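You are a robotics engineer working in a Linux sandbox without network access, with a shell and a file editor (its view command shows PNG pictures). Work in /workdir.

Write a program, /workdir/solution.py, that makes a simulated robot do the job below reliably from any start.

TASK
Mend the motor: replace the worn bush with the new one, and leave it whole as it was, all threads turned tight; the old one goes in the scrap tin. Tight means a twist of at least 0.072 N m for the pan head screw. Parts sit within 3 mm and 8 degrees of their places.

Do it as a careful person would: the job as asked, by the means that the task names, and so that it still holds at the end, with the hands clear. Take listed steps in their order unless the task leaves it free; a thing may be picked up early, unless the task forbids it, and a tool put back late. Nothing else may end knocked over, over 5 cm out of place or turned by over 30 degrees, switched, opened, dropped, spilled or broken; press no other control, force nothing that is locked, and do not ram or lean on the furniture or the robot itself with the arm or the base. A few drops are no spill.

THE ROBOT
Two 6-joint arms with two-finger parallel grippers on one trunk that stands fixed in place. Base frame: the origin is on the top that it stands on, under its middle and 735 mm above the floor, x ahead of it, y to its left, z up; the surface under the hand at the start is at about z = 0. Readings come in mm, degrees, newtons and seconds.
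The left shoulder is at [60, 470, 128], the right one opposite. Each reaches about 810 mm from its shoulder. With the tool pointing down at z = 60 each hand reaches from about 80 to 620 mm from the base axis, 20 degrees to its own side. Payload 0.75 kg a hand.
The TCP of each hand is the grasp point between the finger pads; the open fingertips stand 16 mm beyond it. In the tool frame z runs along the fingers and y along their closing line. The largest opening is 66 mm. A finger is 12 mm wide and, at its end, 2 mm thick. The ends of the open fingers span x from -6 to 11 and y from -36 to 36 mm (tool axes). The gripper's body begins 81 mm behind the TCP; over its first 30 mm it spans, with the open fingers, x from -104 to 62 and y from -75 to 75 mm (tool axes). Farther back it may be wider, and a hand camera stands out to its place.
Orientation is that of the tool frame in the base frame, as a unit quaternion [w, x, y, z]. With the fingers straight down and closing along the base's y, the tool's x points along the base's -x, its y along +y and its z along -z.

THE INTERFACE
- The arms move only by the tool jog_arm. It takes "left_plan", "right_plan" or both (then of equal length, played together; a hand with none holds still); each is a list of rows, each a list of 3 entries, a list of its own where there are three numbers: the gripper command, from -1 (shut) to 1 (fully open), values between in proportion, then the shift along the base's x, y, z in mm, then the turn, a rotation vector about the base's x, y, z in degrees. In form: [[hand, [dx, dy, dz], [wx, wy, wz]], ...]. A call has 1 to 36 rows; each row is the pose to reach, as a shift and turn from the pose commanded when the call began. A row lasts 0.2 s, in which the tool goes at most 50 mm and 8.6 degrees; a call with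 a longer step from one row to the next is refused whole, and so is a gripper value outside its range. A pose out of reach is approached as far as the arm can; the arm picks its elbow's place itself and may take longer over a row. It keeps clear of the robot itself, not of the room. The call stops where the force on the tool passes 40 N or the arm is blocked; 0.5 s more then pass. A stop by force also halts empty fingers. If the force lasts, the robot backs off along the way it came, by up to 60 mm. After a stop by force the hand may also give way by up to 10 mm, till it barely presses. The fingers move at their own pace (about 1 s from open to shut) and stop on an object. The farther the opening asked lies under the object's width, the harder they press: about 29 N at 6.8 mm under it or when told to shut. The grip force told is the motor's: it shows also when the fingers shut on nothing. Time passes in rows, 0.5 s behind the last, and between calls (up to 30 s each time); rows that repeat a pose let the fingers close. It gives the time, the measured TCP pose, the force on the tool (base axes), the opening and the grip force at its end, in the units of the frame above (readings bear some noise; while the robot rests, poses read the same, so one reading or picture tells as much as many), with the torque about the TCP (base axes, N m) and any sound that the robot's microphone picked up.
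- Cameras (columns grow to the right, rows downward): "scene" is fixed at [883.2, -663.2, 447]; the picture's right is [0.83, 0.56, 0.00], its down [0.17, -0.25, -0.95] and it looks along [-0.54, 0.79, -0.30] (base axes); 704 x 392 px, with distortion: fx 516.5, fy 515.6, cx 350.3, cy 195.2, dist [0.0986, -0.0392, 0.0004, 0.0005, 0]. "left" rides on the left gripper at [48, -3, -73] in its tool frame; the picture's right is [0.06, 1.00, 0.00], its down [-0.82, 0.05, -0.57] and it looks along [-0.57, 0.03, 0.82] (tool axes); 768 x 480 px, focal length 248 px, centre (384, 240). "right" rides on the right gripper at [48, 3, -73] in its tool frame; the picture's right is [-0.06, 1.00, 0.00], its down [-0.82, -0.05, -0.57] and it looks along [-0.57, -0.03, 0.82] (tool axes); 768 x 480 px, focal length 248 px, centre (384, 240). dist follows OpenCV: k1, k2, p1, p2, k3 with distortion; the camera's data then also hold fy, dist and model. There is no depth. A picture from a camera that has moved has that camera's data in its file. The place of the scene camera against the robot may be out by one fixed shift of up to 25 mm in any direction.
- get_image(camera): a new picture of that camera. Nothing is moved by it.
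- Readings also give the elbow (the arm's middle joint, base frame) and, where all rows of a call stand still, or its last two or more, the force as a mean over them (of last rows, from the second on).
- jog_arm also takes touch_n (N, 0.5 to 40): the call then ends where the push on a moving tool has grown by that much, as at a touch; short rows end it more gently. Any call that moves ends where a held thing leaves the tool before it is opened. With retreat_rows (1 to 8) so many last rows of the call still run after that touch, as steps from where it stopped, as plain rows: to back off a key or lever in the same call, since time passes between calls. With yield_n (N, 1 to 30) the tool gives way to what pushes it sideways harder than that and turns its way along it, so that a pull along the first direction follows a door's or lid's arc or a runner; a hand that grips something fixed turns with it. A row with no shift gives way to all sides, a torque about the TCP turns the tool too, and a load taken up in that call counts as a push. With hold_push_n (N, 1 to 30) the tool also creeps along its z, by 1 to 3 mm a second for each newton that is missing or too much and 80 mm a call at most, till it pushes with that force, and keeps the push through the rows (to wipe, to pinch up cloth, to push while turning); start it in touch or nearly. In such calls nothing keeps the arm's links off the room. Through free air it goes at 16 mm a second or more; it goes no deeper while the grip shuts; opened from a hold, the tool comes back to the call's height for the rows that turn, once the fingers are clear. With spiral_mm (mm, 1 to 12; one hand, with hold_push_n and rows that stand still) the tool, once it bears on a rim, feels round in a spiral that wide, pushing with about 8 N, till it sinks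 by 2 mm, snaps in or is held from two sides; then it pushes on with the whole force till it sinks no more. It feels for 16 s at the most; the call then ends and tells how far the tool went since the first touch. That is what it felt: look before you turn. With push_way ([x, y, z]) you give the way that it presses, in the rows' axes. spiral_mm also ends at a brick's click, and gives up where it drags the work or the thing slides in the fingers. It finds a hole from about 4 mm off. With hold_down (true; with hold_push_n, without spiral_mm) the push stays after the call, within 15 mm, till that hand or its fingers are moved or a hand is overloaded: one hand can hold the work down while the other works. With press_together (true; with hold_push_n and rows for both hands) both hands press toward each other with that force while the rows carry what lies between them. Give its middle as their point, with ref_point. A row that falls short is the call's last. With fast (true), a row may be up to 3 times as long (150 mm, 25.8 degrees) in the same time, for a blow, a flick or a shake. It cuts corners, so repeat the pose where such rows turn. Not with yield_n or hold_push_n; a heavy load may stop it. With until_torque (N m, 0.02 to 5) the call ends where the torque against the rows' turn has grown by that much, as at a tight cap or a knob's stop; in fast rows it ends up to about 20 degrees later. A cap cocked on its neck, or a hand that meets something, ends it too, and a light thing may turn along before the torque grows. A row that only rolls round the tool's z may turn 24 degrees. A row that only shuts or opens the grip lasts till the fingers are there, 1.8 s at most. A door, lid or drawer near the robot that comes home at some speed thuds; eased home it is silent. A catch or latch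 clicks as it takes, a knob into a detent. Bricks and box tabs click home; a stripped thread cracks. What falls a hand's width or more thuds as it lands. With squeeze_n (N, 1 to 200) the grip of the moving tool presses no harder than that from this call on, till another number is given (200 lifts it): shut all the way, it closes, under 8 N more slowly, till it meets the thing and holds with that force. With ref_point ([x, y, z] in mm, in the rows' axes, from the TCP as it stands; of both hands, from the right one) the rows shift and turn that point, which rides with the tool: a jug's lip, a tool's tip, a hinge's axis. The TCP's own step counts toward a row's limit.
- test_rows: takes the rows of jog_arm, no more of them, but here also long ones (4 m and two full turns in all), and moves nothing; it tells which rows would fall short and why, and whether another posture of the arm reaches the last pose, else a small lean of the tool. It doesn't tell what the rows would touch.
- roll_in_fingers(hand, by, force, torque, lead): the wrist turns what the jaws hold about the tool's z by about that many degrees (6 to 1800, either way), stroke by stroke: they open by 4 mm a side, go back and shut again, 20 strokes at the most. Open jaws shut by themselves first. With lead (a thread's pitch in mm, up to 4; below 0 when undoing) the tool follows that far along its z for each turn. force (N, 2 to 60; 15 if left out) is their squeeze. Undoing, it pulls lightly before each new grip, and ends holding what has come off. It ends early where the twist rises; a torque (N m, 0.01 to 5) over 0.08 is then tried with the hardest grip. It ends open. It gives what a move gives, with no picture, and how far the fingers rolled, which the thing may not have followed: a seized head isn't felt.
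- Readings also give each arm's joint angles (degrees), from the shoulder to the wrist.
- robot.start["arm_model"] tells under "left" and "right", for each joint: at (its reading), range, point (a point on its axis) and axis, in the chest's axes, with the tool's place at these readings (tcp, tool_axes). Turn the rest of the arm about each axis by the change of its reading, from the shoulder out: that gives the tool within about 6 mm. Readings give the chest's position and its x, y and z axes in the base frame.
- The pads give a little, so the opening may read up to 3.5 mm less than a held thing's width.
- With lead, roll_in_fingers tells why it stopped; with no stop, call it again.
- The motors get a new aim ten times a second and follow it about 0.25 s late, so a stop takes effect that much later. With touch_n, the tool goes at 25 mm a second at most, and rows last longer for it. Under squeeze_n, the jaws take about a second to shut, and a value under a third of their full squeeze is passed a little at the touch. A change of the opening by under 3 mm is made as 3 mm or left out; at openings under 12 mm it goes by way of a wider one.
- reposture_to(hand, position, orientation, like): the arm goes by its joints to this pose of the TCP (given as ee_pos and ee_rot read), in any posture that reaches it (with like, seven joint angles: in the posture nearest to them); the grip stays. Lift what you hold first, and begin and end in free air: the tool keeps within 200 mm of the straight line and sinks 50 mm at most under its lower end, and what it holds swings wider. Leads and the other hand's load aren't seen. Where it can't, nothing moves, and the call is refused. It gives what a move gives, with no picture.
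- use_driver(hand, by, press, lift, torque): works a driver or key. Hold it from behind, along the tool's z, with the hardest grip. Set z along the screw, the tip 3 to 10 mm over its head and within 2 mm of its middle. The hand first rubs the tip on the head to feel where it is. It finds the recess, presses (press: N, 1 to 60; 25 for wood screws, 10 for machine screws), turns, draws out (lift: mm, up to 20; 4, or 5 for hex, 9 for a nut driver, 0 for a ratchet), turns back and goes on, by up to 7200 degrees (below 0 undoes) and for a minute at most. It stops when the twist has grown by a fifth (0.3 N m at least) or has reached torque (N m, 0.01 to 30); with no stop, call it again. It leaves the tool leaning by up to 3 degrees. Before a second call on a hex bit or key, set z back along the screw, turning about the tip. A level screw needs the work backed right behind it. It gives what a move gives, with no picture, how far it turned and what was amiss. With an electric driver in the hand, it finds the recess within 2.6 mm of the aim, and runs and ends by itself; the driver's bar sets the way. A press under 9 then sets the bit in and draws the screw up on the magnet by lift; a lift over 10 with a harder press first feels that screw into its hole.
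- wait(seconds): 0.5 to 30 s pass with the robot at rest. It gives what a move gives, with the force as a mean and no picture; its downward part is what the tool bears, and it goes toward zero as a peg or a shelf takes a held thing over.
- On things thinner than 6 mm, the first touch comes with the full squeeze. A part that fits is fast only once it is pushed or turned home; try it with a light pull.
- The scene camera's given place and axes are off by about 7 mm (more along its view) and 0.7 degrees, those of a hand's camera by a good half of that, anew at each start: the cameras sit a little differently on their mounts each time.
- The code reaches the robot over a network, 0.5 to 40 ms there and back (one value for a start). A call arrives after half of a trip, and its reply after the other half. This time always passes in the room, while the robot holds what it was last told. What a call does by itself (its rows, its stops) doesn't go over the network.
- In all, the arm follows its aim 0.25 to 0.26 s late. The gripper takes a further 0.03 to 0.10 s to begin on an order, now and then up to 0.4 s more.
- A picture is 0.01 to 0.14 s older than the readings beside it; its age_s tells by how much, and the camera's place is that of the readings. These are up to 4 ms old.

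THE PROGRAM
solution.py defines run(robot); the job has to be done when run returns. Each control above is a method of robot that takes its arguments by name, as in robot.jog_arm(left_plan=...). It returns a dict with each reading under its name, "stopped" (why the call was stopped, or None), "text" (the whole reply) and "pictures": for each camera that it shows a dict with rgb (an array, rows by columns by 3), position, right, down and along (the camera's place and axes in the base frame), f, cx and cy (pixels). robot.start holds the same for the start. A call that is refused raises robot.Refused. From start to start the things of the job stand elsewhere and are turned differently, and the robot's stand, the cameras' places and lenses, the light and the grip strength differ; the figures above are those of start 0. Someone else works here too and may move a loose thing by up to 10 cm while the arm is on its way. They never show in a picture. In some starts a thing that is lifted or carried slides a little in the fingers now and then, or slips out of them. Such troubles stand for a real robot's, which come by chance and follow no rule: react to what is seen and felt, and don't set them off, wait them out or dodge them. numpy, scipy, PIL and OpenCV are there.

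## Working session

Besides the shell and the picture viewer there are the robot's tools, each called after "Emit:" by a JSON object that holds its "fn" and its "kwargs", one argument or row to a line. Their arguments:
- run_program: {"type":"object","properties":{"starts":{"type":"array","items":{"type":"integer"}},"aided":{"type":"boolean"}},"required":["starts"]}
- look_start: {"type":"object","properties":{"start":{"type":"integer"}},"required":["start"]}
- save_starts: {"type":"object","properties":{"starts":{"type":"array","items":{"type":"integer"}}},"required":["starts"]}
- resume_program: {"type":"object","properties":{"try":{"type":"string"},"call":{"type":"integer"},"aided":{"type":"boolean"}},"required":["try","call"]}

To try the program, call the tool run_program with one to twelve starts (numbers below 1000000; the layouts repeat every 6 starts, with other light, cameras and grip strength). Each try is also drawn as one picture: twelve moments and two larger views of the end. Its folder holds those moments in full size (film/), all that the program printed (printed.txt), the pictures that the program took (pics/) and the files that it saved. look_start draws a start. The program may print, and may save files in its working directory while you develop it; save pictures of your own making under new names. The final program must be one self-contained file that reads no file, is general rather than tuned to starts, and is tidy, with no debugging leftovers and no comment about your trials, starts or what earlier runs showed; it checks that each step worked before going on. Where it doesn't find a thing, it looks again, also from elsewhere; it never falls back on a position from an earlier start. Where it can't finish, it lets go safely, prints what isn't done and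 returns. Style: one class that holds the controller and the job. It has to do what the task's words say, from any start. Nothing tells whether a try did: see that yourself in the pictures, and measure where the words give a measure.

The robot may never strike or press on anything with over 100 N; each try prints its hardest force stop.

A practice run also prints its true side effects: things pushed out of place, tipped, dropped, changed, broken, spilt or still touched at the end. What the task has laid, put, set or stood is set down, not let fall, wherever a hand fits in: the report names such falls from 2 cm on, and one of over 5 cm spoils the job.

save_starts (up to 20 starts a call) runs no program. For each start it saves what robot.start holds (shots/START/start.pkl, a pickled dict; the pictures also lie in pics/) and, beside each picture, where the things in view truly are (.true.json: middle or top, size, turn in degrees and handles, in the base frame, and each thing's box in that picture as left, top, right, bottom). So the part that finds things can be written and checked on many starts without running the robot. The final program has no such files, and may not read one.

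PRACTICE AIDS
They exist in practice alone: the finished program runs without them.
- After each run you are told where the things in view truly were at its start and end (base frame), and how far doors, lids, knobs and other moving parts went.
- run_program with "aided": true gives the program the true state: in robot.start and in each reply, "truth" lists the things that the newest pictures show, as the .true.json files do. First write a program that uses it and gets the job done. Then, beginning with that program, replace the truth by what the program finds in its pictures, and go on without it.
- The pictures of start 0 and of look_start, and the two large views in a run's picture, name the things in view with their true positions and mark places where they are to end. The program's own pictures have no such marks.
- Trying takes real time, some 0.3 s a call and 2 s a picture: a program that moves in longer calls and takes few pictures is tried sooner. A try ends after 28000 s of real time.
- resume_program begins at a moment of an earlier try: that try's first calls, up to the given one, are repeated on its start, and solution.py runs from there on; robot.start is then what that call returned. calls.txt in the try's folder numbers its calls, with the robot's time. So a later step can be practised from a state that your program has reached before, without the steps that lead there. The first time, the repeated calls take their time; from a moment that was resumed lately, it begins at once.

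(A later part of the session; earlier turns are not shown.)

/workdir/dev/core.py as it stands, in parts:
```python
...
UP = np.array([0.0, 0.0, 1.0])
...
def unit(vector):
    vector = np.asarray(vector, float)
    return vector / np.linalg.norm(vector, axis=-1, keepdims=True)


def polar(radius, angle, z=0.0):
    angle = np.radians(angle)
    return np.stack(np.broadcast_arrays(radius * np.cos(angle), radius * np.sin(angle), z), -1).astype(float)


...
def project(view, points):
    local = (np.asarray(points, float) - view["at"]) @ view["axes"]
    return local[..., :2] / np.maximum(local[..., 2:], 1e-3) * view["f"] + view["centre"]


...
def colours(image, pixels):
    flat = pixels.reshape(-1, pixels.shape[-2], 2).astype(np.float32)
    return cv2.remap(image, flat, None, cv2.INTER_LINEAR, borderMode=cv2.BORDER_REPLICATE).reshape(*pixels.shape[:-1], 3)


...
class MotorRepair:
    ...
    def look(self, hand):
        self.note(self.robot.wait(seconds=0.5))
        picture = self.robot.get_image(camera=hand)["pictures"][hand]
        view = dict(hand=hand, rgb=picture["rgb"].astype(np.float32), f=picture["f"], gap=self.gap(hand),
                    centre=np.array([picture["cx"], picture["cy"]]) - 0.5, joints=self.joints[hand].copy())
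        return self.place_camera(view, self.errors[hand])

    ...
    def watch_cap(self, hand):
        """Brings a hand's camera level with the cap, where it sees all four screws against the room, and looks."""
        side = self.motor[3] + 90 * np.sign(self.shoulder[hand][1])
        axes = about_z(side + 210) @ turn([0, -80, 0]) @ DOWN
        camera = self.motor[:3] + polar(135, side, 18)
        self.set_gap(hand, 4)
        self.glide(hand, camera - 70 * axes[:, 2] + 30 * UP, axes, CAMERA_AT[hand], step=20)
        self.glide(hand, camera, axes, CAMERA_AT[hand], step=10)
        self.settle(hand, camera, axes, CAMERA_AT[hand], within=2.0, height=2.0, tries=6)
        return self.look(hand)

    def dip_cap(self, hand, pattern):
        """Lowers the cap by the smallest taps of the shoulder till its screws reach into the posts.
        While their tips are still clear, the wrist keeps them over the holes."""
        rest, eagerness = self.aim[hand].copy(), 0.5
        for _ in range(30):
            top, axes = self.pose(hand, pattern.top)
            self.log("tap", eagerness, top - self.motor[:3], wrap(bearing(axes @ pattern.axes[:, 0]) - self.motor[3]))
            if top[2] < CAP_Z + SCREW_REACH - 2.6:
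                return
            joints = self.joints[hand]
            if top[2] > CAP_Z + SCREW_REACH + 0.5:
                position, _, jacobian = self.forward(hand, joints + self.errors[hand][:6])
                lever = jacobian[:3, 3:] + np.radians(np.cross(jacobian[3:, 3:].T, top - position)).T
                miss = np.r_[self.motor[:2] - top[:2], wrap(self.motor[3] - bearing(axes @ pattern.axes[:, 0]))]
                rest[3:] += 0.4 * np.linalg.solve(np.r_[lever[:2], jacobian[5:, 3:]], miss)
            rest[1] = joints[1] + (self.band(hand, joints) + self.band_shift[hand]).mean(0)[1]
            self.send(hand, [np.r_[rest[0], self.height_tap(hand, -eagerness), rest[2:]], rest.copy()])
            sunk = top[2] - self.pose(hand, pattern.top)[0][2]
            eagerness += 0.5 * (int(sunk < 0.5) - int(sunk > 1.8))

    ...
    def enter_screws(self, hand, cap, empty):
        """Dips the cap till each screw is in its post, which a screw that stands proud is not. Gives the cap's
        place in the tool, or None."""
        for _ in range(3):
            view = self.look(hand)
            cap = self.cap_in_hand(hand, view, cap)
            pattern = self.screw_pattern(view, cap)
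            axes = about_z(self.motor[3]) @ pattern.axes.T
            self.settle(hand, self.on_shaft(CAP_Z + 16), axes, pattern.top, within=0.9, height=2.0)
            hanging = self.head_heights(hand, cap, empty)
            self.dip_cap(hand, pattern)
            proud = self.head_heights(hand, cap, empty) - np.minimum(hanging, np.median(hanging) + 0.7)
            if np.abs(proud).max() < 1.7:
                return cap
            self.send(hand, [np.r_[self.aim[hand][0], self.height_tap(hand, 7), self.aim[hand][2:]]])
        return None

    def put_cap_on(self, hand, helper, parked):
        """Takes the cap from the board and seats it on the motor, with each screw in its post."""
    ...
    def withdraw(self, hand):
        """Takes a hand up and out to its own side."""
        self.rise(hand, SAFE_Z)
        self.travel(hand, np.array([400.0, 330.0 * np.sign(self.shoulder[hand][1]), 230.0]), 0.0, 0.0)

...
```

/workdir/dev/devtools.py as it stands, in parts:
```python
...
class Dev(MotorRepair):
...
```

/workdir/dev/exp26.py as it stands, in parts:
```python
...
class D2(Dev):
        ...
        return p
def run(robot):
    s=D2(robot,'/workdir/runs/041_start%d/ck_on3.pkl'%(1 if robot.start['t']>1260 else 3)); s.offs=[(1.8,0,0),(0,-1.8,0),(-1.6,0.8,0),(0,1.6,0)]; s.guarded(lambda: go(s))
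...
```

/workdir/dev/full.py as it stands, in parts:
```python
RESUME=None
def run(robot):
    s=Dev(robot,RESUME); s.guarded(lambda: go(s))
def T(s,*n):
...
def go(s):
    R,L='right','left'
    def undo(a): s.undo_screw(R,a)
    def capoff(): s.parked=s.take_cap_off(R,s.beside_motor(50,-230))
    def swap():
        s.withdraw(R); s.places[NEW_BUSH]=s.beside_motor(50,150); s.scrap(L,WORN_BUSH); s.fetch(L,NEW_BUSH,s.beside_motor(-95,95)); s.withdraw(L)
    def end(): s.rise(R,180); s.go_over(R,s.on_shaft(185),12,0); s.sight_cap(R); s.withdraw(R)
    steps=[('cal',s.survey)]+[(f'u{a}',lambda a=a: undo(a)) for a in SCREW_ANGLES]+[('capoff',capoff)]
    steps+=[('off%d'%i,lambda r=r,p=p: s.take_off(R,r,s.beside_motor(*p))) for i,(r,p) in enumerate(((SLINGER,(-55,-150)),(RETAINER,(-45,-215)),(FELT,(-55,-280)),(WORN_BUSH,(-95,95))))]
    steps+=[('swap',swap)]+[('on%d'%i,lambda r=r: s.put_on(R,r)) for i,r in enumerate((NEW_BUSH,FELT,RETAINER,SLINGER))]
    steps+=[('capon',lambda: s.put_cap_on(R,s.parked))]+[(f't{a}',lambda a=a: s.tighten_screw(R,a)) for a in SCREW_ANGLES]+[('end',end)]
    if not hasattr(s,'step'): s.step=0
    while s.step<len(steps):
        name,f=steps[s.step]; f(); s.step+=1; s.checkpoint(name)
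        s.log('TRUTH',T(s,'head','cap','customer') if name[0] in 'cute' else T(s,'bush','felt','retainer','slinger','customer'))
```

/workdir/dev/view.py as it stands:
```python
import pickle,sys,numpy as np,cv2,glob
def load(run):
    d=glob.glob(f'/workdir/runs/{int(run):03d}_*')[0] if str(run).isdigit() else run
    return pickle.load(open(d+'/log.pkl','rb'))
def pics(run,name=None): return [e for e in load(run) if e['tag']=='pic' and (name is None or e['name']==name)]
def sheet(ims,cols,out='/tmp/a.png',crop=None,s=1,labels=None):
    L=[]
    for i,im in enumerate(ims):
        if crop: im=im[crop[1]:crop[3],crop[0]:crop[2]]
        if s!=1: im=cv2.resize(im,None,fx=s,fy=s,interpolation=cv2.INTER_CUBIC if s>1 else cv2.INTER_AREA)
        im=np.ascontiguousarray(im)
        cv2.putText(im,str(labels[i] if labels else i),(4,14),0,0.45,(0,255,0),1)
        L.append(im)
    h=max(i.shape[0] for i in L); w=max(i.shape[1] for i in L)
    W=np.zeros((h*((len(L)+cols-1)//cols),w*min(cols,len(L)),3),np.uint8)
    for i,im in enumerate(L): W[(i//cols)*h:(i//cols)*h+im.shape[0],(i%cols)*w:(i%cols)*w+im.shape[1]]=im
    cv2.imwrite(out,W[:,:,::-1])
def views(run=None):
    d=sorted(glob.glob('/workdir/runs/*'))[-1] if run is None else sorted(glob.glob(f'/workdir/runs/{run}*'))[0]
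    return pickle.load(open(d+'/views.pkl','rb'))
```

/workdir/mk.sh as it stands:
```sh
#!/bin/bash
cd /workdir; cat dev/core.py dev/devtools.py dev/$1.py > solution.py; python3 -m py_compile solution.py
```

```bash
cd /workdir; ./L 260 | grep -v "settled"; cat > dev/an19.py <<'E'
import sys; sys.path.insert(0,'/workdir/dev')
from an11 import *
def tile(v,ref=None,S=6):
    ref=ref or v
    across=unit(np.cross(UP,ref['cap']-ref['at']))
    grid=ref['cap']+np.arange(-45,45,1/S)[:,None]*across+np.arange(16,-8,-1/S)[:,None,None]*UP
    return colours(v['rgb'],project(v,grid-ref['at']+v['at']))
if __name__=='__main__':
    ims=[];lab=[]
    for run in sys.argv[1:]:
        A=views(run); V=[v for v in A if 'heights' in v]
        ims.append(tile(A[V[1]['empty']],V[1])); lab.append(run+' empty')
        for v in V: ims.append(tile(v)); lab.append('%.1f %s'%(v['cap'][2]-115,v['heights']))
    sheet(ims[:27],3,labels=lab)
E
python3 dev/an19.py 048
```

```text
[645 1234s] posts 4 [ 0.53 -0.02 -0.3 ] [-0.03 -0.1  -0.06  0.04  0.15 -0.12 -0.06  0.17]
[659 1248s] cap in hand [-0.72 -0.68 -0.56] [-0.04 -0.35  0.07] 30
[670 1267s] cap in hand [-0.    0.   -0.06] [-0.12 -0.04  0.05] 27
[670 1267s] heads [[-0.3, 1.0], [1.1, 0.4], [-0.3, -0.1], [-1.0, -0.2]] [0.85 0.89 0.93 0.33]
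[670 1267s] pattern [ 0.37  0.66 -1.26] [0.21 0.29 0.24 0.  ]
[670 1267s] OFFSET (1.8, 0, 0)
[673 1270s] heights [4.5  4.   3.75 4.75] [-1.64 -1.46 15.99]
[673 1270s] TRUE ([([428.0, -52.0, 120.0], 1)], [(127.0, 1), (125.0, 1), (126.0, 1), (127.0, 1)])
[673 1270s] tap 0.5 [ 0.51 -0.79 15.96] -1.09
[674 1270s] tap 0.5 [ 0.71 -0.6  15.34] -0.8
[675 1271s] tap 0.0 [ 0.57 -0.39 13.41] -0.45
[676 1272s] tap 0.5 [ 1.01  0.25 13.7 ] -0.39
[677 1273s] tap 0.0 [-0.17 -0.53 10.44] -0.19
[678 1274s] tap 0.5 [-0.07 -0.31 10.68] -0.18
[679 1275s] tap 0.5 [-0.08 -0.22  9.62] -0.25
[680 1276s] tap 0.0 [0.78 0.76 6.58] -0.2
[682 1277s] heights [4.5 5.5 3.5 5.5] [-1.29  0.01  6.7 ]
[682 1277s] TRUE ([([429.0, -50.0, 110.0], 2)], [(118.0, 2), (115.0, 2), (116.0, 2), (117.0, 2)])
[684 1280s] pressing 0.6 [-0.43 -0.39 -0.67] [3.9, 3.8, 2.7] 28.8
[686 1282s] CHECKPOINT capon call 686
[689 1286s] TRUE ([([430.0, -50.0, 104.0], 0)], [(115.0, 0), (115.0, 0), (115.0, 0), (115.0, 0)])
[689 1286s]  tip [401.33 334.81 233.7 ] z [ 0.01  0.02 -1.  ] q [23.31  1.21 84.39 -2.11 94.89 -0.52] F [-4.6, 1.6, -2.6] M [-0.02, -0.05, -0.04] gap 4.5 0.1 
[689 1286s] real 53.54
```

View /tmp/a.png

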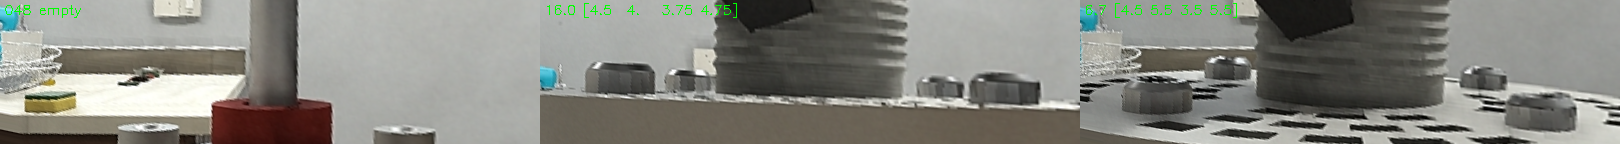

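```bash
cd /workdir; python3 - <<'E'
s=open('dev/core.py').read()
s=s.replace("polar(135, side, 18)","polar(135, side, 15)").replace("within=2.0, height=2.0, tries=6)\n        return self.look(hand)","within=2.0, height=1.5, tries=8)\n        return self.look(hand)")
s=s.replace("np.minimum(hanging, np.median(hanging) + 0.7)","np.minimum(hanging, np.sort(hanging)[1] + 0.5)")
open('dev/core.py','w').write(s)
E
sed -i 's/s.offs=\[(1.8.*\]; s.guarded/s.offs=[(2.8,0,0),(0,-2.6,0),(-2.2,1.5,0),(0,2.4,0),(1.6,1.6,0)]; s.guarded/' dev/exp26.py; ./mk.sh exp26
```

```text
(no output)
```

Emit:
{"fn": "resume_program", "kwargs": {
  "try": "041_start3",
  "call": 640,
  "aided": true
}}

```text
start 3: the program ran to its end; ended at 1407 s after 172 calls; force stops 0; side effects: none; picture: runs/049_start3/film.png
truly, at the start (base frame, mm): new bush middle [480.0, 100.0, 22.0], turned 90.0 degrees; vented end cap middle [430.0, -50.0, 104.0], turned 90.0 degrees; pan head screw middle [405.0, -75.0, 110.0], turned 90.0 degrees; pan head screw middle [455.0, -75.0, 110.0], turned 90.0 degrees; pan head screw middle [455.0, -24.0, 110.0], turned 90.0 degrees; scrap tin top [390.0, 250.0, 16.0], turned 90.0 degrees; motor leaflet middle [180.0, -73.0, 133.0], turned 88.0 degrees; customer motor middle [415.0, -50.0, 87.0], turned 90.0 degrees; scrap tin middle [390.0, 250.0, 23.0], turned 90.0 degrees; motor service board middle [460.0, -50.0, 19.0], turned 90.0 degrees; service screwdriver middle [560.0, 240.0, 27.0], turned -90.0 degrees
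truly, at the end (base frame, mm): oil slinger middle [430.0, -50.0, 115.0], turned 79.0 degrees; vented end cap middle [430.0, -50.0, 104.0], turned 91.0 degrees; bush retainer middle [430.0, -50.0, 96.0], turned 94.0 degrees; pan head screw middle [404.0, -25.0, 115.0], turned 166.0 degrees; pan head screw middle [404.0, -76.0, 115.0], turned 164.0 degrees; pan head screw middle [455.0, -75.0, 115.0], turned 118.0 degrees; pan head screw middle [455.0, -24.0, 115.0], turned 118.0 degrees; worn bush middle [390.0, 252.0, 26.0], turned 124.0 degrees; scrap tin top [390.0, 250.0, 16.0], turned 90.0 degrees; customer motor middle [415.0, -50.0, 87.0], turned 90.0 degrees; motor service board middle [460.0, -50.0, 19.0], turned 90.0 degrees; scrap tin middle [390.0, 250.0, 23.0], turned 90.0 degrees; motor leaflet middle [180.0, -73.0, 133.0], turned 88.0 degrees; service screwdriver middle [560.0, 240.0, 27.0], turned -90.0 degrees
```

```bash
cd /workdir; ./L 260 | grep -v "settled\|] tap"; python3 dev/an19.py 049
```

```text
[645 1235s] posts 4 [ 0.6  0.  -0.3] [ 0.   -0.14 -0.02  0.03  0.12 -0.12 -0.1   0.23]
[660 1249s] cap in hand [-0.47 -0.06 -0.58] [-0.23 -0.47  0.38] 29
[671 1268s] cap in hand [ 0.02  0.02 -0.02] [-0.14  0.    0.09] 27
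[671 1268s] heads [[0.4, 0.9], [1.2, 0.2], [-0.3, -0.1], [-1.6, -2.4]] [0.93 0.84 0.93 0.49]
[671 1268s] pattern [ 0.57  0.44 -1.1 ] [0.34 0.25 0.36 0.  ]
[671 1268s] OFFSET (2.8, 0, 0)
[676 1272s] heights [4.25 3.75 3.5  4.5 ] [-2.67 -0.11 17.51]
[676 1272s] TRUE ([([428.0, -50.0, 121.0], 0)], [(128.0, 0), (127.0, 0), (127.0, 0), (128.0, 0)])
[691 1285s] heights [7.  8.  4.  8.5] [-2.68 -1.21  7.27]
[691 1285s] TRUE ([([428.0, -52.0, 111.0], 1)], [(121.0, 5), (120.0, 34), (118.0, 0), (121.0, 6)])
[694 1287s] cap in hand [ 0.14  0.13 -0.05] [ 0.42 -0.5   0.01] 25
[694 1287s] heads [[0.2, 0.7], [0.3, 0.5], [1.6, 0.7], [1.2, 0.2]] [0.98 0.89 0.8  0.36]
[694 1287s] pattern [0.81 0.6  0.24] [0.71 0.44 0.75 0.  ]
[694 1287s] OFFSET (0, -2.6, 0)
[699 1292s] heights [4.5  4.   3.75 4.75] [-1.4   2.15 16.02]
[699 1292s] TRUE ([([429.0, -48.0, 119.0], 1)], [(125.0, 1), (126.0, 1), (126.0, 1), (126.0, 1)])
[708 1299s] heights [4.   7.25 4.5  8.  ] [-1.41  2.24  7.05]
[708 1299s] TRUE ([([429.0, -48.0, 110.0], 1)], [(117.0, 1), (121.0, 12), (117.0, 1), (121.0, 12)])
[711 1301s] cap in hand [ 0.02 -0.02  0.02] [-0.01  0.14  0.07] 20
[711 1301s] heads [[0.2, -1.0], [-0.2, -1.6], [0.9, -0.8], [-1.0, 0.8]] [0.85 0.87 0.8  0.45]
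[711 1301s] pattern [ 0.22 -1.25  0.42] [0.51 0.63 0.59 0.  ]
[711 1301s] OFFSET (-2.2, 1.5, 0)
[719 1308s] heights [4.   3.75 3.5  4.25] [ 2.66 -0.01 17.96]
[719 1308s] TRUE ([([433.0, -50.0, 121.0], 1)], [(127.0, 1), (128.0, 1), (128.0, 1), (128.0, 1)])
[735 1323s] heights [4.  7.  6.5 6.5] [ 0.41 -1.22  8.64]
[735 1323s] TRUE ([([431.0, -51.0, 112.0], 1)], [(119.0, 1), (121.0, 12), (121.0, 15), (121.0, 14)])
[748 1342s] posts 4 [ 0.06 -0.13  0.01] [-0.11 -0.05  0.04  0.09  0.18 -0.16 -0.12  0.12]
[761 1354s] cap in hand [-0.56  0.35 -0.53] [-0.03 -0.38  0.22] 31
[774 1372s] cap in hand [0.14 0.06 0.02] [-0.24 -0.38  0.56] 27
[774 1372s] heads [[-0.2, -0.1], [-1.3, 0.1], [-0.9, -0.2], [-0.4, 0.7]] [0.85 0.95 0.84 0.31]
[774 1372s] pattern [-0.77 -0.1   0.41] [0.48 0.35 0.42 0.  ]
[774 1372s] OFFSET (0, 2.4, 0)
[778 1376s] heights [4.5  4.25 5.5  5.  ] [ 0.72 -2.07 16.97]
[778 1376s] TRUE ([([431.0, -52.0, 121.0], 1)], [(127.0, 1), (127.0, 1), (127.0, 1), (127.0, 1)])
[792 1388s] heights [7.25 7.25 7.   7.5 ] [ 0.87 -2.1   7.96]
[792 1388s] TRUE ([([431.0, -52.0, 112.0], 0)], [(121.0, 5), (121.0, 1), (121.0, 1), (121.0, 10)])
[795 1390s] cap in hand [-0.01 -0.03  0.09] [0.03 0.13 0.18] 23
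[795 1390s] heads [[0.7, 0.5], [-0.9, 0.4], [-0.7, 0.6], [0.7, 0.3]] [0.73 0.87 0.82 0.4 ]
[795 1390s] pattern [-0.23  0.49  0.44] [0.74 0.54 0.63 0.  ]
[795 1390s] OFFSET (1.6, 1.6, 0)
[799 1393s] heights [4.25 4.   5.5  4.75] [-1.09 -2.27 15.42]
[799 1393s] TRUE ([([429.0, -52.0, 119.0], 1)], [(125.0, 1), (126.0, 1), (125.0, 1), (126.0, 1)])
[805 1398s] heights [4.5  3.75 4.   3.25] [-1.77 -1.92  7.95]
[805 1398s] TRUE ([([429.0, -52.0, 111.0], 1)], [(118.0, 4), (118.0, 1), (118.0, 5), (118.0, 2)])
[807 1401s] pressing 0.6 [-0.11  0.98 -0.54] [-5.7, -5.0, 4.2] 29.0
[809 1403s] CHECKPOINT capon call 809
[812 1408s] TRUE ([([430.0, -50.0, 104.0], 0)], [(115.0, 0), (115.0, 0), (115.0, 0), (115.0, 0)])
[812 1408s]  tip [400.25 333.34 233.42] z [ 0.02  0.01 -1.  ] q [23.4   0.85 84.88 -1.79 94.39 -1.01] F [-2.9, 1.4, -3.1] M [-0.05, -0.04, -0.05] gap 4.5 0.1 
[812 1408s] real 173.65
```

View /tmp/a.png

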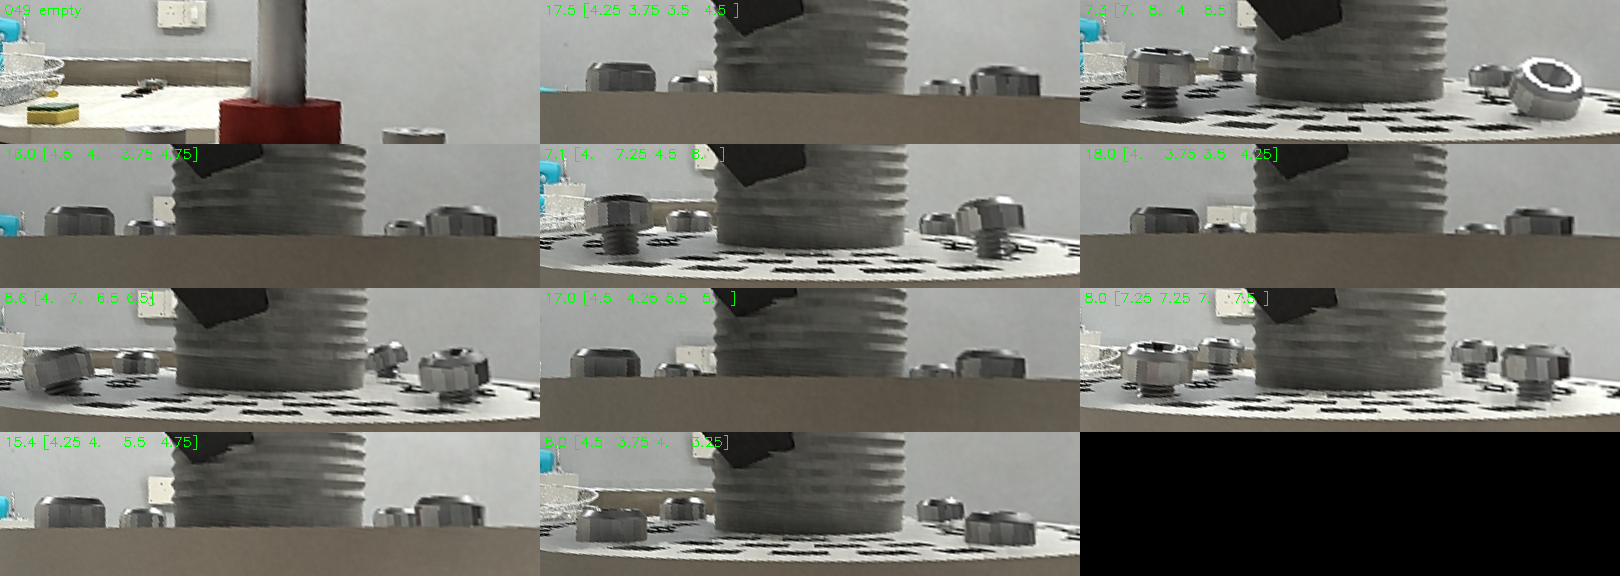

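```bash
cd /workdir; cp dev/core.py dev/core_v4.py; python3 - <<'E'
s=open('dev/core.py').read()
s=s.replace("SCREW_REACH - 2.6","SCREW_REACH - 2.9")
open('dev/core.py','w').write(s)
s=open('dev/full.py').read()
s=s.replace("('capon',lambda: s.put_cap_on(R,s.parked))","('capon',lambda: (s.put_cap_on(R,L,s.parked),s.withdraw(L)))")
s=s.replace("s=Dev(robot,RESUME)","s=D2(robot,RESUME)")
s=open('dev/exp26.py').read().split('def run(robot)')[0]+s
open('dev/full.py','w').write(s)
E
./mk.sh full
```

```text
(no output)
```

Emit:
{"fn": "run_program", "kwargs": {
  "starts": [32,33,34,35,36,37,38,39,40,41,42,43],
  "aided": true
}}

```text
start 32: the program ran to its end; ended at 1139 s after 532 calls; force stops 0; side effects: none; picture: runs/050_start32/film.png
truly, at the start (base frame, mm): new bush middle [480.0, 100.0, 22.0], turned 90.0 degrees; oil slinger middle [430.0, -50.0, 114.0], turned 90.0 degrees; vented end cap middle [430.0, -50.0, 104.0], turned 90.0 degrees; bush retainer middle [430.0, -50.0, 95.0], turned 90.0 degrees; pan head screw middle [405.0, -75.0, 110.0], turned 90.0 degrees; pan head screw middle [455.0, -75.0, 110.0], turned 90.0 degrees; pan head screw middle [455.0, -24.0, 110.0], turned 90.0 degrees; scrap tin top [390.0, 250.0, 16.0], turned 90.0 degrees; motor leaflet middle [175.0, -35.0, 133.0], turned 88.0 degrees; customer motor middle [415.0, -50.0, 87.0], turned 90.0 degrees; scrap tin middle [390.0, 250.0, 23.0], turned 90.0 degrees; motor service board middle [460.0, -50.0, 19.0], turned 90.0 degrees; service screwdriver middle [560.0, 240.0, 27.0], turned -90.0 degrees
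truly, at the end (base frame, mm): new bush middle [335.0, 46.0, 22.0], turned 75.0 degrees; oil felt ring middle [374.0, -329.0, 16.0], turned 62.0 degrees; oil slinger middle [375.0, -200.0, 16.0], turned 80.0 degrees; vented end cap middle [483.0, -279.0, 42.0], turned 68.0 degrees; bush retainer middle [383.0, -265.0, 27.0], turned 83.0 degrees; worn bush middle [391.0, 248.0, 26.0], turned 123.0 degrees; scrap tin top [390.0, 250.0, 16.0], turned 90.0 degrees; motor leaflet middle [175.0, -35.0, 133.0], turned 88.0 degrees; customer motor middle [414.0, -49.0, 87.0], turned 91.0 degrees; scrap tin middle [390.0, 250.0, 23.0], turned 90.0 degrees; motor service board middle [460.0, -50.0, 19.0], turned 90.0 degrees; service screwdriver middle [560.0, 240.0, 27.0], turned -90.0 degrees

start 33: the program ran to its end; ended at 2359 s after 1185 calls; force stops 0; side effects: none; picture: runs/050_start33/film.png
truly, at the start (base frame, mm): new bush middle [480.0, 100.0, 22.0], turned 90.0 degrees; oil slinger middle [430.0, -50.0, 114.0], turned 90.0 degrees; vented end cap middle [430.0, -50.0, 104.0], turned 90.0 degrees; bush retainer middle [430.0, -50.0, 95.0], turned 90.0 degrees; pan head screw middle [405.0, -25.0, 110.0], turned 90.0 degrees; pan head screw middle [405.0, -75.0, 110.0], turned 90.0 degrees; pan head screw middle [455.0, -75.0, 110.0], turned 90.0 degrees; pan head screw middle [455.0, -25.0, 110.0], turned 90.0 degrees; scrap tin top [390.0, 250.0, 16.0], turned 90.0 degrees; motor leaflet middle [180.0, -73.0, 133.0], turned 88.0 degrees; customer motor middle [415.0, -50.0, 87.0], turned 90.0 degrees; motor service board middle [460.0, -50.0, 19.0], turned 90.0 degrees; scrap tin middle [390.0, 250.0, 23.0], turned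 90.0 degrees; service screwdriver middle [560.0, 240.0, 27.0], turned -90.0 degrees
truly, at the end (base frame, mm): oil slinger middle [427.0, -50.0, 115.0], turned 82.0 degrees; vented end cap middle [427.0, -50.0, 103.0], turned 90.0 degrees; pan head screw middle [401.0, -24.0, 110.0], turned 91.0 degrees; pan head screw middle [402.0, -75.0, 110.0], turned 134.0 degrees; pan head screw middle [452.0, -75.0, 110.0], turned -108.0 degrees; pan head screw middle [452.0, -24.0, 110.0], turned 42.0 degrees; worn bush middle [390.0, 250.0, 26.0], turned 123.0 degrees; scrap tin top [390.0, 250.0, 16.0], turned 90.0 degrees; scrap tin middle [390.0, 250.0, 23.0], turned 90.0 degrees; service screwdriver middle [560.0, 240.0, 27.0], turned -90.0 degrees; customer motor middle [412.0, -50.0, 87.0], turned 90.0 degrees; motor leaflet middle [180.0, -73.0, 133.0], turned 88.0 degrees; motor service board middle [460.0, -50.0, 19.0], turned 90.0 degrees

start 34: the program ran to its end; ended at 1100 s after 518 calls; force stops 0; side effects: none; picture: runs/050_start34/film.png
truly, at the start (base frame, mm): new bush middle [480.0, 100.0, 22.0], turned 90.0 degrees; oil slinger middle [430.0, -50.0, 114.0], turned 90.0 degrees; vented end cap middle [430.0, -50.0, 104.0], turned 90.0 degrees; bush retainer middle [430.0, -50.0, 95.0], turned 90.0 degrees; pan head screw middle [405.0, -75.0, 110.0], turned 90.0 degrees; pan head screw middle [455.0, -75.0, 110.0], turned 90.0 degrees; pan head screw middle [455.0, -25.0, 110.0], turned 90.0 degrees; scrap tin top [390.0, 250.0, 16.0], turned 90.0 degrees; customer motor middle [415.0, -50.0, 87.0], turned 90.0 degrees; scrap tin middle [390.0, 250.0, 23.0], turned 90.0 degrees; motor leaflet middle [167.0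, -18.0, 133.0], turned 88.0 degrees; motor service board middle [460.0, -50.0, 19.0], turned 90.0 degrees; service screwdriver middle [560.0, 240.0, 27.0], turned -90.0 degrees
truly, at the end (base frame, mm): new bush middle [334.0, 46.0, 22.0], turned 75.0 degrees; oil felt ring middle [377.0, -329.0, 16.0], turned 62.0 degrees; oil slinger middle [376.0, -200.0, 16.0], turned 78.0 degrees; vented end cap middle [485.0, -280.0, 42.0], turned 65.0 degrees; bush retainer middle [384.0, -264.0, 27.0], turned 75.0 degrees; worn bush middle [392.0, 250.0, 26.0], turned 121.0 degrees; scrap tin top [390.0, 250.0, 16.0], turned 90.0 degrees; motor leaflet middle [167.0, -18.0, 133.0], turned 88.0 degrees; customer motor middle [413.0, -49.0, 87.0], turned 90.0 degrees; scrap tin middle [390.0, 250.0, 23.0], turned 90.0 degrees; motor service board middle [460.0, -50.0, 19.0], turned 90.0 degrees; service screwdriver middle [560.0, 240.0, 27.0], turned -90.0 degrees

start 35: the program ran to its end; ended at 1048 s after 478 calls; force stops 0; side effects: none; picture: runs/050_start35/film.png
truly, at the start (base frame, mm): new bush middle [480.0, 100.0, 22.0], turned 90.0 degrees; oil slinger middle [430.0, -50.0, 114.0], turned 90.0 degrees; vented end cap middle [430.0, -50.0, 104.0], turned 90.0 degrees; bush retainer middle [430.0, -50.0, 95.0], turned 90.0 degrees; pan head screw middle [405.0, -24.0, 110.0], turned 90.0 degrees; pan head screw middle [405.0, -75.0, 110.0], turned 90.0 degrees; pan head screw middle [455.0, -75.0, 110.0], turned 90.0 degrees; pan head screw middle [455.0, -24.0, 110.0], turned 90.0 degrees; scrap tin top [390.0, 250.0, 16.0], turned 90.0 degrees; motor leaflet middle [173.0, -116.0, 133.0], turned 89.0 degrees; scrap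 tin middle [390.0, 250.0, 23.0], turned 90.0 degrees; customer motor middle [415.0, -50.0, 87.0], turned 90.0 degrees; motor service board middle [460.0, -50.0, 19.0], turned 90.0 degrees; service screwdriver middle [560.0, 240.0, 27.0], turned -90.0 degrees
truly, at the end (base frame, mm): new bush middle [332.0, 46.0, 22.0], turned 74.0 degrees; oil felt ring middle [375.0, -328.0, 16.0], turned 65.0 degrees; oil slinger middle [374.0, -200.0, 16.0], turned 77.0 degrees; vented end cap middle [482.0, -279.0, 42.0], turned 66.0 degrees; bush retainer middle [382.0, -264.0, 27.0], turned 76.0 degrees; pan head screw middle [470.0, -245.0, 48.0], turned -13.0 degrees; pan head screw middle [449.0, -291.0, 48.0], turned 117.0 degrees; pan head screw middle [495.0, -312.0, 48.0], turned 141.0 degrees; pan head screw middle [517.0, -265.0, 48.0], turned -34.0 degrees; worn bush middle [388.0, 248.0, 26.0], turned 123.0 degrees; scrap tin top [390.0, 250.0, 16.0], turned 90.0 degrees; customer motor middle [414.0, -49.0, 87.0], turned 91.0 degrees; scrap tin middle [390.0, 250.0, 23.0], turned 90.0 degrees; motor leaflet middle [173.0, -116.0, 133.0], turned 89.0 degrees; motor service board middle [460.0, -50.0, 19.0], turned 90.0 degrees; service screwdriver middle [560.0, 240.0, 27.0], turned -90.0 degrees

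start 36: the program ran to its end; ended at 1053 s after 478 calls; force stops 0; side effects: none; picture: runs/050_start36/film.png
truly, at the start (base frame, mm): new bush middle [480.0, 100.0, 22.0], turned 90.0 degrees; vented end cap middle [430.0, -50.0, 104.0], turned 90.0 degrees; pan head screw middle [405.0, -75.0, 110.0], turned 90.0 degrees; pan head screw middle [455.0, -75.0, 110.0], turned 90.0 degrees; pan head screw middle [455.0, -25.0, 110.0], turned 90.0 degrees; scrap tin top [390.0, 250.0, 16.0], turned 90.0 degrees; motor leaflet middle [170.0, -113.0, 133.0], turned 88.0 degrees; customer motor middle [415.0, -50.0, 87.0], turned 90.0 degrees; scrap tin middle [390.0, 250.0, 23.0], turned 90.0 degrees; motor service board middle [460.0, -50.0, 19.0], turned 90.0 degrees; service screwdriver middle [560.0, 240.0, 27.0], turned -90.0 degrees
truly, at the end (base frame, mm): new bush middle [335.0, 45.0, 22.0], turned 74.0 degrees; oil felt ring middle [375.0, -329.0, 16.0], turned 60.0 degrees; oil slinger middle [375.0, -199.0, 16.0], turned 79.0 degrees; vented end cap middle [482.0, -282.0, 42.0], turned 65.0 degrees; bush retainer middle [383.0, -267.0, 27.0], turned 74.0 degrees; pan head screw middle [470.0, -247.0, 48.0], turned 6.0 degrees; pan head screw middle [449.0, -293.0, 48.0], turned 134.0 degrees; pan head screw middle [516.0, -269.0, 48.0], turned -19.0 degrees; worn bush middle [392.0, 250.0, 26.0], turned 120.0 degrees; scrap tin top [390.0, 250.0, 16.0], turned 90.0 degrees; customer motor middle [414.0, -49.0, 87.0], turned 90.0 degrees; scrap tin middle [390.0, 250.0, 23.0], turned 90.0 degrees; motor leaflet middle [170.0, -113.0, 133.0], turned 88.0 degrees; motor service board middle [460.0, -50.0, 19.0], turned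 90.0 degrees; service screwdriver middle [560.0, 240.0, 27.0], turned -90.0 degrees

start 37: the program ran to its end; ended at 1084 s after 513 calls; force stops 0; side effects: none; picture: runs/050_start37/film.png
truly, at the start (base frame, mm): new bush middle [480.0, 100.0, 22.0], turned 90.0 degrees; vented end cap middle [430.0, -50.0, 104.0], turned 90.0 degrees; pan head screw middle [405.0, -75.0, 110.0], turned 90.0 degrees; pan head screw middle [455.0, -75.0, 110.0], turned 90.0 degrees; pan head screw middle [455.0, -25.0, 110.0], turned 90.0 degrees; scrap tin top [390.0, 250.0, 16.0], turned 90.0 degrees; motor leaflet middle [164.0, -117.0, 133.0], turned 90.0 degrees; customer motor middle [415.0, -50.0, 87.0], turned 90.0 degrees; scrap tin middle [390.0, 250.0, 23.0], turned 90.0 degrees; motor service board middle [460.0, -50.0, 19.0], turned 90.0 degrees; service screwdriver middle [560.0, 240.0, 27.0], turned -90.0 degrees
truly, at the end (base frame, mm): new bush middle [337.0, 49.0, 22.0], turned 75.0 degrees; oil felt ring middle [370.0, -327.0, 16.0], turned 68.0 degrees; oil slinger middle [372.0, -200.0, 16.0], turned 84.0 degrees; vented end cap middle [477.0, -281.0, 42.0], turned 67.0 degrees; bush retainer middle [381.0, -263.0, 27.0], turned 75.0 degrees; pan head screw middle [444.0, -294.0, 48.0], turned -179.0 degrees; pan head screw middle [491.0, -315.0, 48.0], turned -18.0 degrees; pan head screw middle [512.0, -267.0, 48.0], turned 120.0 degrees; worn bush middle [388.0, 250.0, 26.0], turned 125.0 degrees; scrap tin top [390.0, 250.0, 16.0], turned 90.0 degrees; customer motor middle [415.0, -49.0, 87.0], turned 91.0 degrees; scrap tin middle [390.0, 250.0, 23.0], turned 90.0 degrees; motor service board middle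 [460.0, -50.0, 19.0], turned 90.0 degrees; motor leaflet middle [164.0, -117.0, 133.0], turned 90.0 degrees; service screwdriver middle [560.0, 240.0, 27.0], turned -90.0 degrees

start 38: the program ran to its end; ended at 1077 s after 511 calls; force stops 0; side effects: none; picture: runs/050_start38/film.png
truly, at the start (base frame, mm): new bush middle [480.0, 100.0, 22.0], turned 90.0 degrees; oil slinger middle [430.0, -50.0, 114.0], turned 90.0 degrees; vented end cap middle [430.0, -50.0, 104.0], turned 90.0 degrees; bush retainer middle [430.0, -50.0, 95.0], turned 90.0 degrees; pan head screw middle [405.0, -75.0, 110.0], turned 90.0 degrees; pan head screw middle [455.0, -75.0, 110.0], turned 90.0 degrees; pan head screw middle [455.0, -24.0, 110.0], turned 90.0 degrees; scrap tin top [390.0, 250.0, 16.0], turned 90.0 degrees; customer motor middle [415.0, -50.0, 87.0], turned 90.0 degrees; motor leaflet middle [175.0, -35.0, 133.0], turned 88.0 degrees; scrap tin middle [390.0, 250.0, 23.0], turned 90.0 degrees; motor service board middle [460.0, -50.0, 19.0], turned 90.0 degrees; service screwdriver middle [560.0, 240.0, 27.0], turned -90.0 degrees
truly, at the end (base frame, mm): new bush middle [333.0, 46.0, 22.0], turned 87.0 degrees; oil felt ring middle [372.0, -329.0, 16.0], turned 61.0 degrees; oil slinger middle [374.0, -200.0, 16.0], turned 76.0 degrees; vented end cap middle [481.0, -280.0, 42.0], turned 67.0 degrees; bush retainer middle [383.0, -266.0, 27.0], turned 74.0 degrees; worn bush middle [391.0, 248.0, 26.0], turned 122.0 degrees; scrap tin top [390.0, 250.0, 16.0], turned 90.0 degrees; customer motor middle [414.0, -49.0, 87.0], turned 90.0 degrees; motor leaflet middle [175.0, -35.0, 133.0], turned 88.0 degrees; scrap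 tin middle [390.0, 250.0, 23.0], turned 90.0 degrees; motor service board middle [460.0, -50.0, 19.0], turned 90.0 degrees; service screwdriver middle [560.0, 240.0, 27.0], turned -90.0 degrees

start 39: the program ran to its end; ended at 2480 s after 1362 calls; force stops 0; side effects: none; picture: runs/050_start39/film.png
truly, at the start (base frame, mm): new bush middle [480.0, 100.0, 22.0], turned 90.0 degrees; oil slinger middle [430.0, -50.0, 114.0], turned 90.0 degrees; vented end cap middle [430.0, -50.0, 104.0], turned 90.0 degrees; bush retainer middle [430.0, -50.0, 95.0], turned 90.0 degrees; pan head screw middle [405.0, -24.0, 110.0], turned 90.0 degrees; pan head screw middle [405.0, -75.0, 110.0], turned 90.0 degrees; pan head screw middle [455.0, -75.0, 110.0], turned 90.0 degrees; pan head screw middle [455.0, -24.0, 110.0], turned 90.0 degrees; scrap tin top [390.0, 250.0, 16.0], turned 90.0 degrees; motor leaflet middle [180.0, -73.0, 133.0], turned 88.0 degrees; customer motor middle [415.0, -50.0, 87.0], turned 90.0 degrees; scrap tin middle [390.0, 250.0, 23.0], turned 90.0 degrees; motor service board middle [460.0, -50.0, 19.0], turned 90.0 degrees; service screwdriver middle [560.0, 240.0, 27.0], turned -90.0 degrees
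truly, at the end (base frame, mm): oil slinger middle [428.0, -49.0, 115.0], turned 88.0 degrees; vented end cap middle [428.0, -49.0, 103.0], turned 90.0 degrees; pan head screw middle [402.0, -24.0, 110.0], turned 61.0 degrees; pan head screw middle [402.0, -75.0, 110.0], turned 131.0 degrees; pan head screw middle [453.0, -75.0, 110.0], turned 35.0 degrees; pan head screw middle [453.0, -24.0, 110.0], turned -130.0 degrees; worn bush middle [392.0, 251.0, 26.0], turned 127.0 degrees; scrap tin top [390.0, 250.0, 16.0], turned 90.0 degrees; scrap tin middle [390.0, 250.0, 23.0], turned 90.0 degrees; service screwdriver middle [560.0, 240.0, 27.0], turned -90.0 degrees; customer motor middle [413.0, -49.0, 87.0], turned 90.0 degrees; motor leaflet middle [180.0, -73.0, 133.0], turned 88.0 degrees; motor service board middle [460.0, -50.0, 19.0], turned 90.0 degrees

start 40: the program ran to its end; ended at 1144 s after 580 calls; force stops 0; side effects: none; picture: runs/050_start40/film.png
truly, at the start (base frame, mm): new bush middle [480.0, 100.0, 22.0], turned 90.0 degrees; oil slinger middle [430.0, -50.0, 114.0], turned 90.0 degrees; vented end cap middle [430.0, -50.0, 104.0], turned 90.0 degrees; bush retainer middle [430.0, -50.0, 95.0], turned 90.0 degrees; pan head screw middle [405.0, -24.0, 110.0], turned 90.0 degrees; pan head screw middle [405.0, -75.0, 110.0], turned 90.0 degrees; pan head screw middle [455.0, -75.0, 110.0], turned 90.0 degrees; pan head screw middle [455.0, -24.0, 110.0], turned 90.0 degrees; scrap tin top [390.0, 250.0, 16.0], turned 90.0 degrees; customer motor middle [415.0, -50.0, 87.0], turned 90.0 degrees; motor leaflet middle [167.0, -18.0, 133.0], turned 88.0 degrees; scrap tin middle [390.0, 250.0, 23.0],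 turned 90.0 degrees; motor service board middle [460.0, -50.0, 19.0], turned 90.0 degrees; service screwdriver middle [560.0, 240.0, 27.0], turned -90.0 degrees
truly, at the end (base frame, mm): new bush middle [333.0, 46.0, 22.0], turned 76.0 degrees; oil felt ring middle [377.0, -331.0, 16.0], turned 61.0 degrees; oil slinger middle [374.0, -201.0, 16.0], turned 83.0 degrees; vented end cap middle [484.0, -280.0, 42.0], turned 67.0 degrees; bush retainer middle [384.0, -267.0, 27.0], turned 77.0 degrees; pan head screw middle [472.0, -247.0, 48.0], turned -108.0 degrees; pan head screw middle [452.0, -293.0, 48.0], turned 107.0 degrees; worn bush middle [391.0, 248.0, 26.0], turned 111.0 degrees; scrap tin top [390.0, 250.0, 16.0], turned 90.0 degrees; motor leaflet middle [167.0, -18.0, 133.0], turned 88.0 degrees; customer motor middle [412.0, -49.0, 87.0], turned 91.0 degrees; scrap tin middle [390.0, 250.0, 23.0], turned 90.0 degrees; motor service board middle [460.0, -50.0, 19.0], turned 90.0 degrees; service screwdriver middle [560.0, 240.0, 27.0], turned -90.0 degrees

start 41: the program ran to its end; ended at 2044 s after 969 calls; force stops 0; side effects: none; picture: runs/050_start41/film.png
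truly, at the start (base frame, mm): new bush middle [480.0, 100.0, 22.0], turned 90.0 degrees; oil slinger middle [430.0, -50.0, 114.0], turned 90.0 degrees; vented end cap middle [430.0, -50.0, 104.0], turned 90.0 degrees; bush retainer middle [430.0, -50.0, 95.0], turned 90.0 degrees; pan head screw middle [405.0, -75.0, 110.0], turned 90.0 degrees; pan head screw middle [455.0, -75.0, 110.0], turned 90.0 degrees; pan head screw middle [455.0, -25.0, 110.0], turned 90.0 degrees; scrap tin top [390.0, 250.0, 16.0], turned 90.0 degrees; customer motor middle [415.0, -50.0, 87.0], turned 90.0 degrees; motor leaflet middle [173.0, -116.0, 133.0], turned 89.0 degrees; motor service board middle [460.0, -50.0, 19.0], turned 90.0 degrees; scrap tin middle [390.0, 250.0, 23.0], turned 90.0 degrees; service screwdriver middle [560.0, 240.0, 27.0], turned -90.0 degrees
truly, at the end (base frame, mm): vented end cap middle [428.0, -49.0, 103.0], turned 90.0 degrees; pan head screw middle [401.0, -24.0, 110.0], turned 53.0 degrees; pan head screw middle [402.0, -75.0, 110.0], turned 88.0 degrees; pan head screw middle [453.0, -74.0, 110.0], turned 159.0 degrees; pan head screw middle [452.0, -23.0, 110.0], turned 126.0 degrees; worn bush middle [392.0, 249.0, 26.0], turned 124.0 degrees; scrap tin top [390.0, 250.0, 16.0], turned 90.0 degrees; scrap tin middle [390.0, 250.0, 23.0], turned 90.0 degrees; service screwdriver middle [560.0, 240.0, 27.0], turned -90.0 degrees; customer motor middle [412.0, -49.0, 87.0], turned 90.0 degrees; motor leaflet middle [173.0, -116.0, 133.0], turned 89.0 degrees; motor service board middle [460.0, -50.0, 19.0], turned 90.0 degrees

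start 42: the program ran to its end; ended at 1110 s after 521 calls; force stops 0; side effects: none; picture: runs/050_start42/film.png
truly, at the start (base frame, mm): new bush middle [480.0, 100.0, 22.0], turned 90.0 degrees; vented end cap middle [430.0, -50.0, 104.0], turned 90.0 degrees; pan head screw middle [405.0, -75.0, 110.0], turned 90.0 degrees; pan head screw middle [455.0, -75.0, 110.0], turned 90.0 degrees; pan head screw middle [455.0, -24.0, 110.0], turned 90.0 degrees; scrap tin top [390.0, 250.0, 16.0], turned 90.0 degrees; motor leaflet middle [170.0, -113.0, 133.0], turned 88.0 degrees; customer motor middle [415.0, -50.0, 87.0], turned 90.0 degrees; scrap tin middle [390.0, 250.0, 23.0], turned 90.0 degrees; motor service board middle [460.0, -50.0, 19.0], turned 90.0 degrees; service screwdriver middle [560.0, 240.0, 27.0], turned -90.0 degrees
truly, at the end (base frame, mm): new bush middle [332.0, 45.0, 22.0], turned 75.0 degrees; oil felt ring middle [375.0, -329.0, 16.0], turned 60.0 degrees; oil slinger middle [375.0, -199.0, 16.0], turned 82.0 degrees; vented end cap middle [479.0, -278.0, 42.0], turned 70.0 degrees; bush retainer middle [381.0, -263.0, 27.0], turned 76.0 degrees; pan head screw middle [464.0, -246.0, 48.0], turned 126.0 degrees; pan head screw middle [446.0, -294.0, 48.0], turned 172.0 degrees; pan head screw middle [511.0, -263.0, 48.0], turned -130.0 degrees; worn bush middle [391.0, 250.0, 26.0], turned 120.0 degrees; scrap tin top [390.0, 250.0, 16.0], turned 90.0 degrees; customer motor middle [413.0, -49.0, 87.0], turned 91.0 degrees; scrap tin middle [390.0, 250.0, 23.0], turned 90.0 degrees; motor leaflet middle [170.0, -113.0, 133.0], turned 88.0 degrees; motor service board middle [460.0, -50.0, 19.0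], turned 90.0 degrees; service screwdriver middle [560.0, 240.0, 27.0], turned -90.0 degrees

start 43: the program ran to its end; ended at 1060 s after 479 calls; force stops 0; side effects: none; picture: runs/050_start43/film.png
truly, at the start (base frame, mm): new bush middle [480.0, 100.0, 22.0], turned 90.0 degrees; oil slinger middle [430.0, -50.0, 114.0], turned 90.0 degrees; vented end cap middle [430.0, -50.0, 104.0], turned 90.0 degrees; bush retainer middle [430.0, -50.0, 95.0], turned 90.0 degrees; pan head screw middle [405.0, -75.0, 110.0], turned 90.0 degrees; pan head screw middle [455.0, -75.0, 110.0], turned 90.0 degrees; pan head screw middle [455.0, -24.0, 110.0], turned 90.0 degrees; scrap tin top [390.0, 250.0, 16.0], turned 90.0 degrees; motor leaflet middle [164.0, -117.0, 133.0], turned 90.0 degrees; customer motor middle [415.0, -50.0, 87.0], turned 90.0 degrees; motor service board middle [460.0, -50.0, 19.0], turned 90.0 degrees; scrap tin middle [390.0, 250.0, 23.0], turned 90.0 degrees; service screwdriver middle [560.0, 240.0, 27.0], turned -90.0 degrees
truly, at the end (base frame, mm): new bush middle [335.0, 47.0, 22.0], turned 75.0 degrees; oil slinger middle [370.0, -197.0, 16.0], turned 76.0 degrees; vented end cap middle [477.0, -282.0, 42.0], turned 66.0 degrees; bush retainer middle [374.0, -267.0, 27.0], turned 83.0 degrees; pan head screw middle [465.0, -248.0, 48.0], turned 68.0 degrees; pan head screw middle [445.0, -296.0, 48.0], turned 130.0 degrees; pan head screw middle [512.0, -269.0, 48.0], turned 126.0 degrees; worn bush middle [389.0, 252.0, 26.0], turned 124.0 degrees; scrap tin top [390.0, 250.0, 16.0], turned 90.0 degrees; customer motor middle [414.0, -49.0, 87.0], turned 91.0 degrees; scrap tin middle [390.0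, 250.0, 23.0], turned 90.0 degrees; motor service board middle [460.0, -50.0, 19.0], turned 90.0 degrees; motor leaflet middle [164.0, -117.0, 133.0], turned 90.0 degrees; service screwdriver middle [560.0, 240.0, 27.0], turned -90.0 degrees
```

```bash
cd /workdir; for n in 32 34 35 36 37 38 40 42 43; do echo "== $n"; grep -v "] view" runs/050_start$n/log.txt | tail -4 | cut -c1-200 | head -2; done; echo; grep -v "] view" runs/050_start32/log.txt | tail -45 | cut -c1-220
```

```text
== 32
Refused: row 3 steps farther than a row can; nothing moved
== 34
Refused: row 3 steps farther than a row can; nothing moved
== 35
Refused: row 3 steps farther than a row can; nothing moved
== 36
Refused: row 3 steps farther than a row can; nothing moved
== 37
Refused: row 3 steps farther than a row can; nothing moved
== 38
Refused: row 3 steps farther than a row can; nothing moved
== 40
Refused: row 3 steps farther than a row can; nothing moved
== 42
Refused: row 3 steps farther than a row can; nothing moved
== 43
Refused: row 3 steps farther than a row can; nothing moved

[531 1139s] Traceback (most recent call last):
  File "solution.py", line 1205, in guarded
    try: f()
         ~^^
  File "solution.py", line 1228, in <lambda>
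    s=D2(robot,RESUME); s.guarded(lambda: go(s))
                                          ~~^^^
  File "solution.py", line 1244, in go
    name,f=steps[s.step]; f(); s.step+=1; s.checkpoint(name)
                          ~^^
  File "solution.py", line 1240, in <lambda>
    steps+=[('swap',swap)]+[('on%d'%i,lambda r=r: s.put_on(R,r)) for i,r in enumerate((NEW_BUSH,FELT,RETAINER,SLINGER))]
                                                  ~~~~~~~~^^^^^
  File "solution.py", line 858, in put_on
    held = self.pick_up(hand, ring)
  File "solution.py", line 783, in pick_up
    self.places[ring] = self.locate(hand, ring, self.places[ring])
                        ~~~~~~~~~~~^^^^^^^^^^^^^^^^^^^^^^^^^^^^^^^
  File "solution.py", line 775, in locate
    self.go_over(hand, np.r_[rough[:2], LOW_Z], ring.lean)
    ~~~~~~~~~~~~^^^^^^^^^^^^^^^^^^^^^^^^^^^^^^^^^^^^^^^^^^
  File "solution.py", line 708, in go_over
    self.travel(hand, place, lean, roll)
    ~~~~~~~~~~~^^^^^^^^^^^^^^^^^^^^^^^^^
  File "solution.py", line 340, in travel
    return self.follow(hand, poses, **options)
           ~~~~~~~~~~~^^^^^^^^^^^^^^^^^^^^^^^^
  File "solution.py", line 308, in follow
    done = self.send(hand, aims, **options)
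  File "solution.py", line 1183, in send
    q0=s.joints[hand].copy(); a0=s.aim[hand].copy(); ok=super().send(hand,aims,gaps,**o); r=s.reading
                                                        ~~~~~~~~~~~~^^^^^^^^^^^^^^^^^^^^
  File "solution.py", line 257, in send
    reply = self.note(self.robot.jog_arm(**{hand + "_plan": rows}, **options))
                      ~~~~~~~~~~~~~~~~~~^^^^^^^^^^^^^^^^^^^^^^^^^^^^^^^^^^^^^
  File "solution.py", line 1168, in g
    o=f(**kw); s.n+=1
    return self._answer()
           ~~~~~~~~~~~~^^
Refused: row 3 steps farther than a row can; nothing moved

[531 1139s] real 925.85
```

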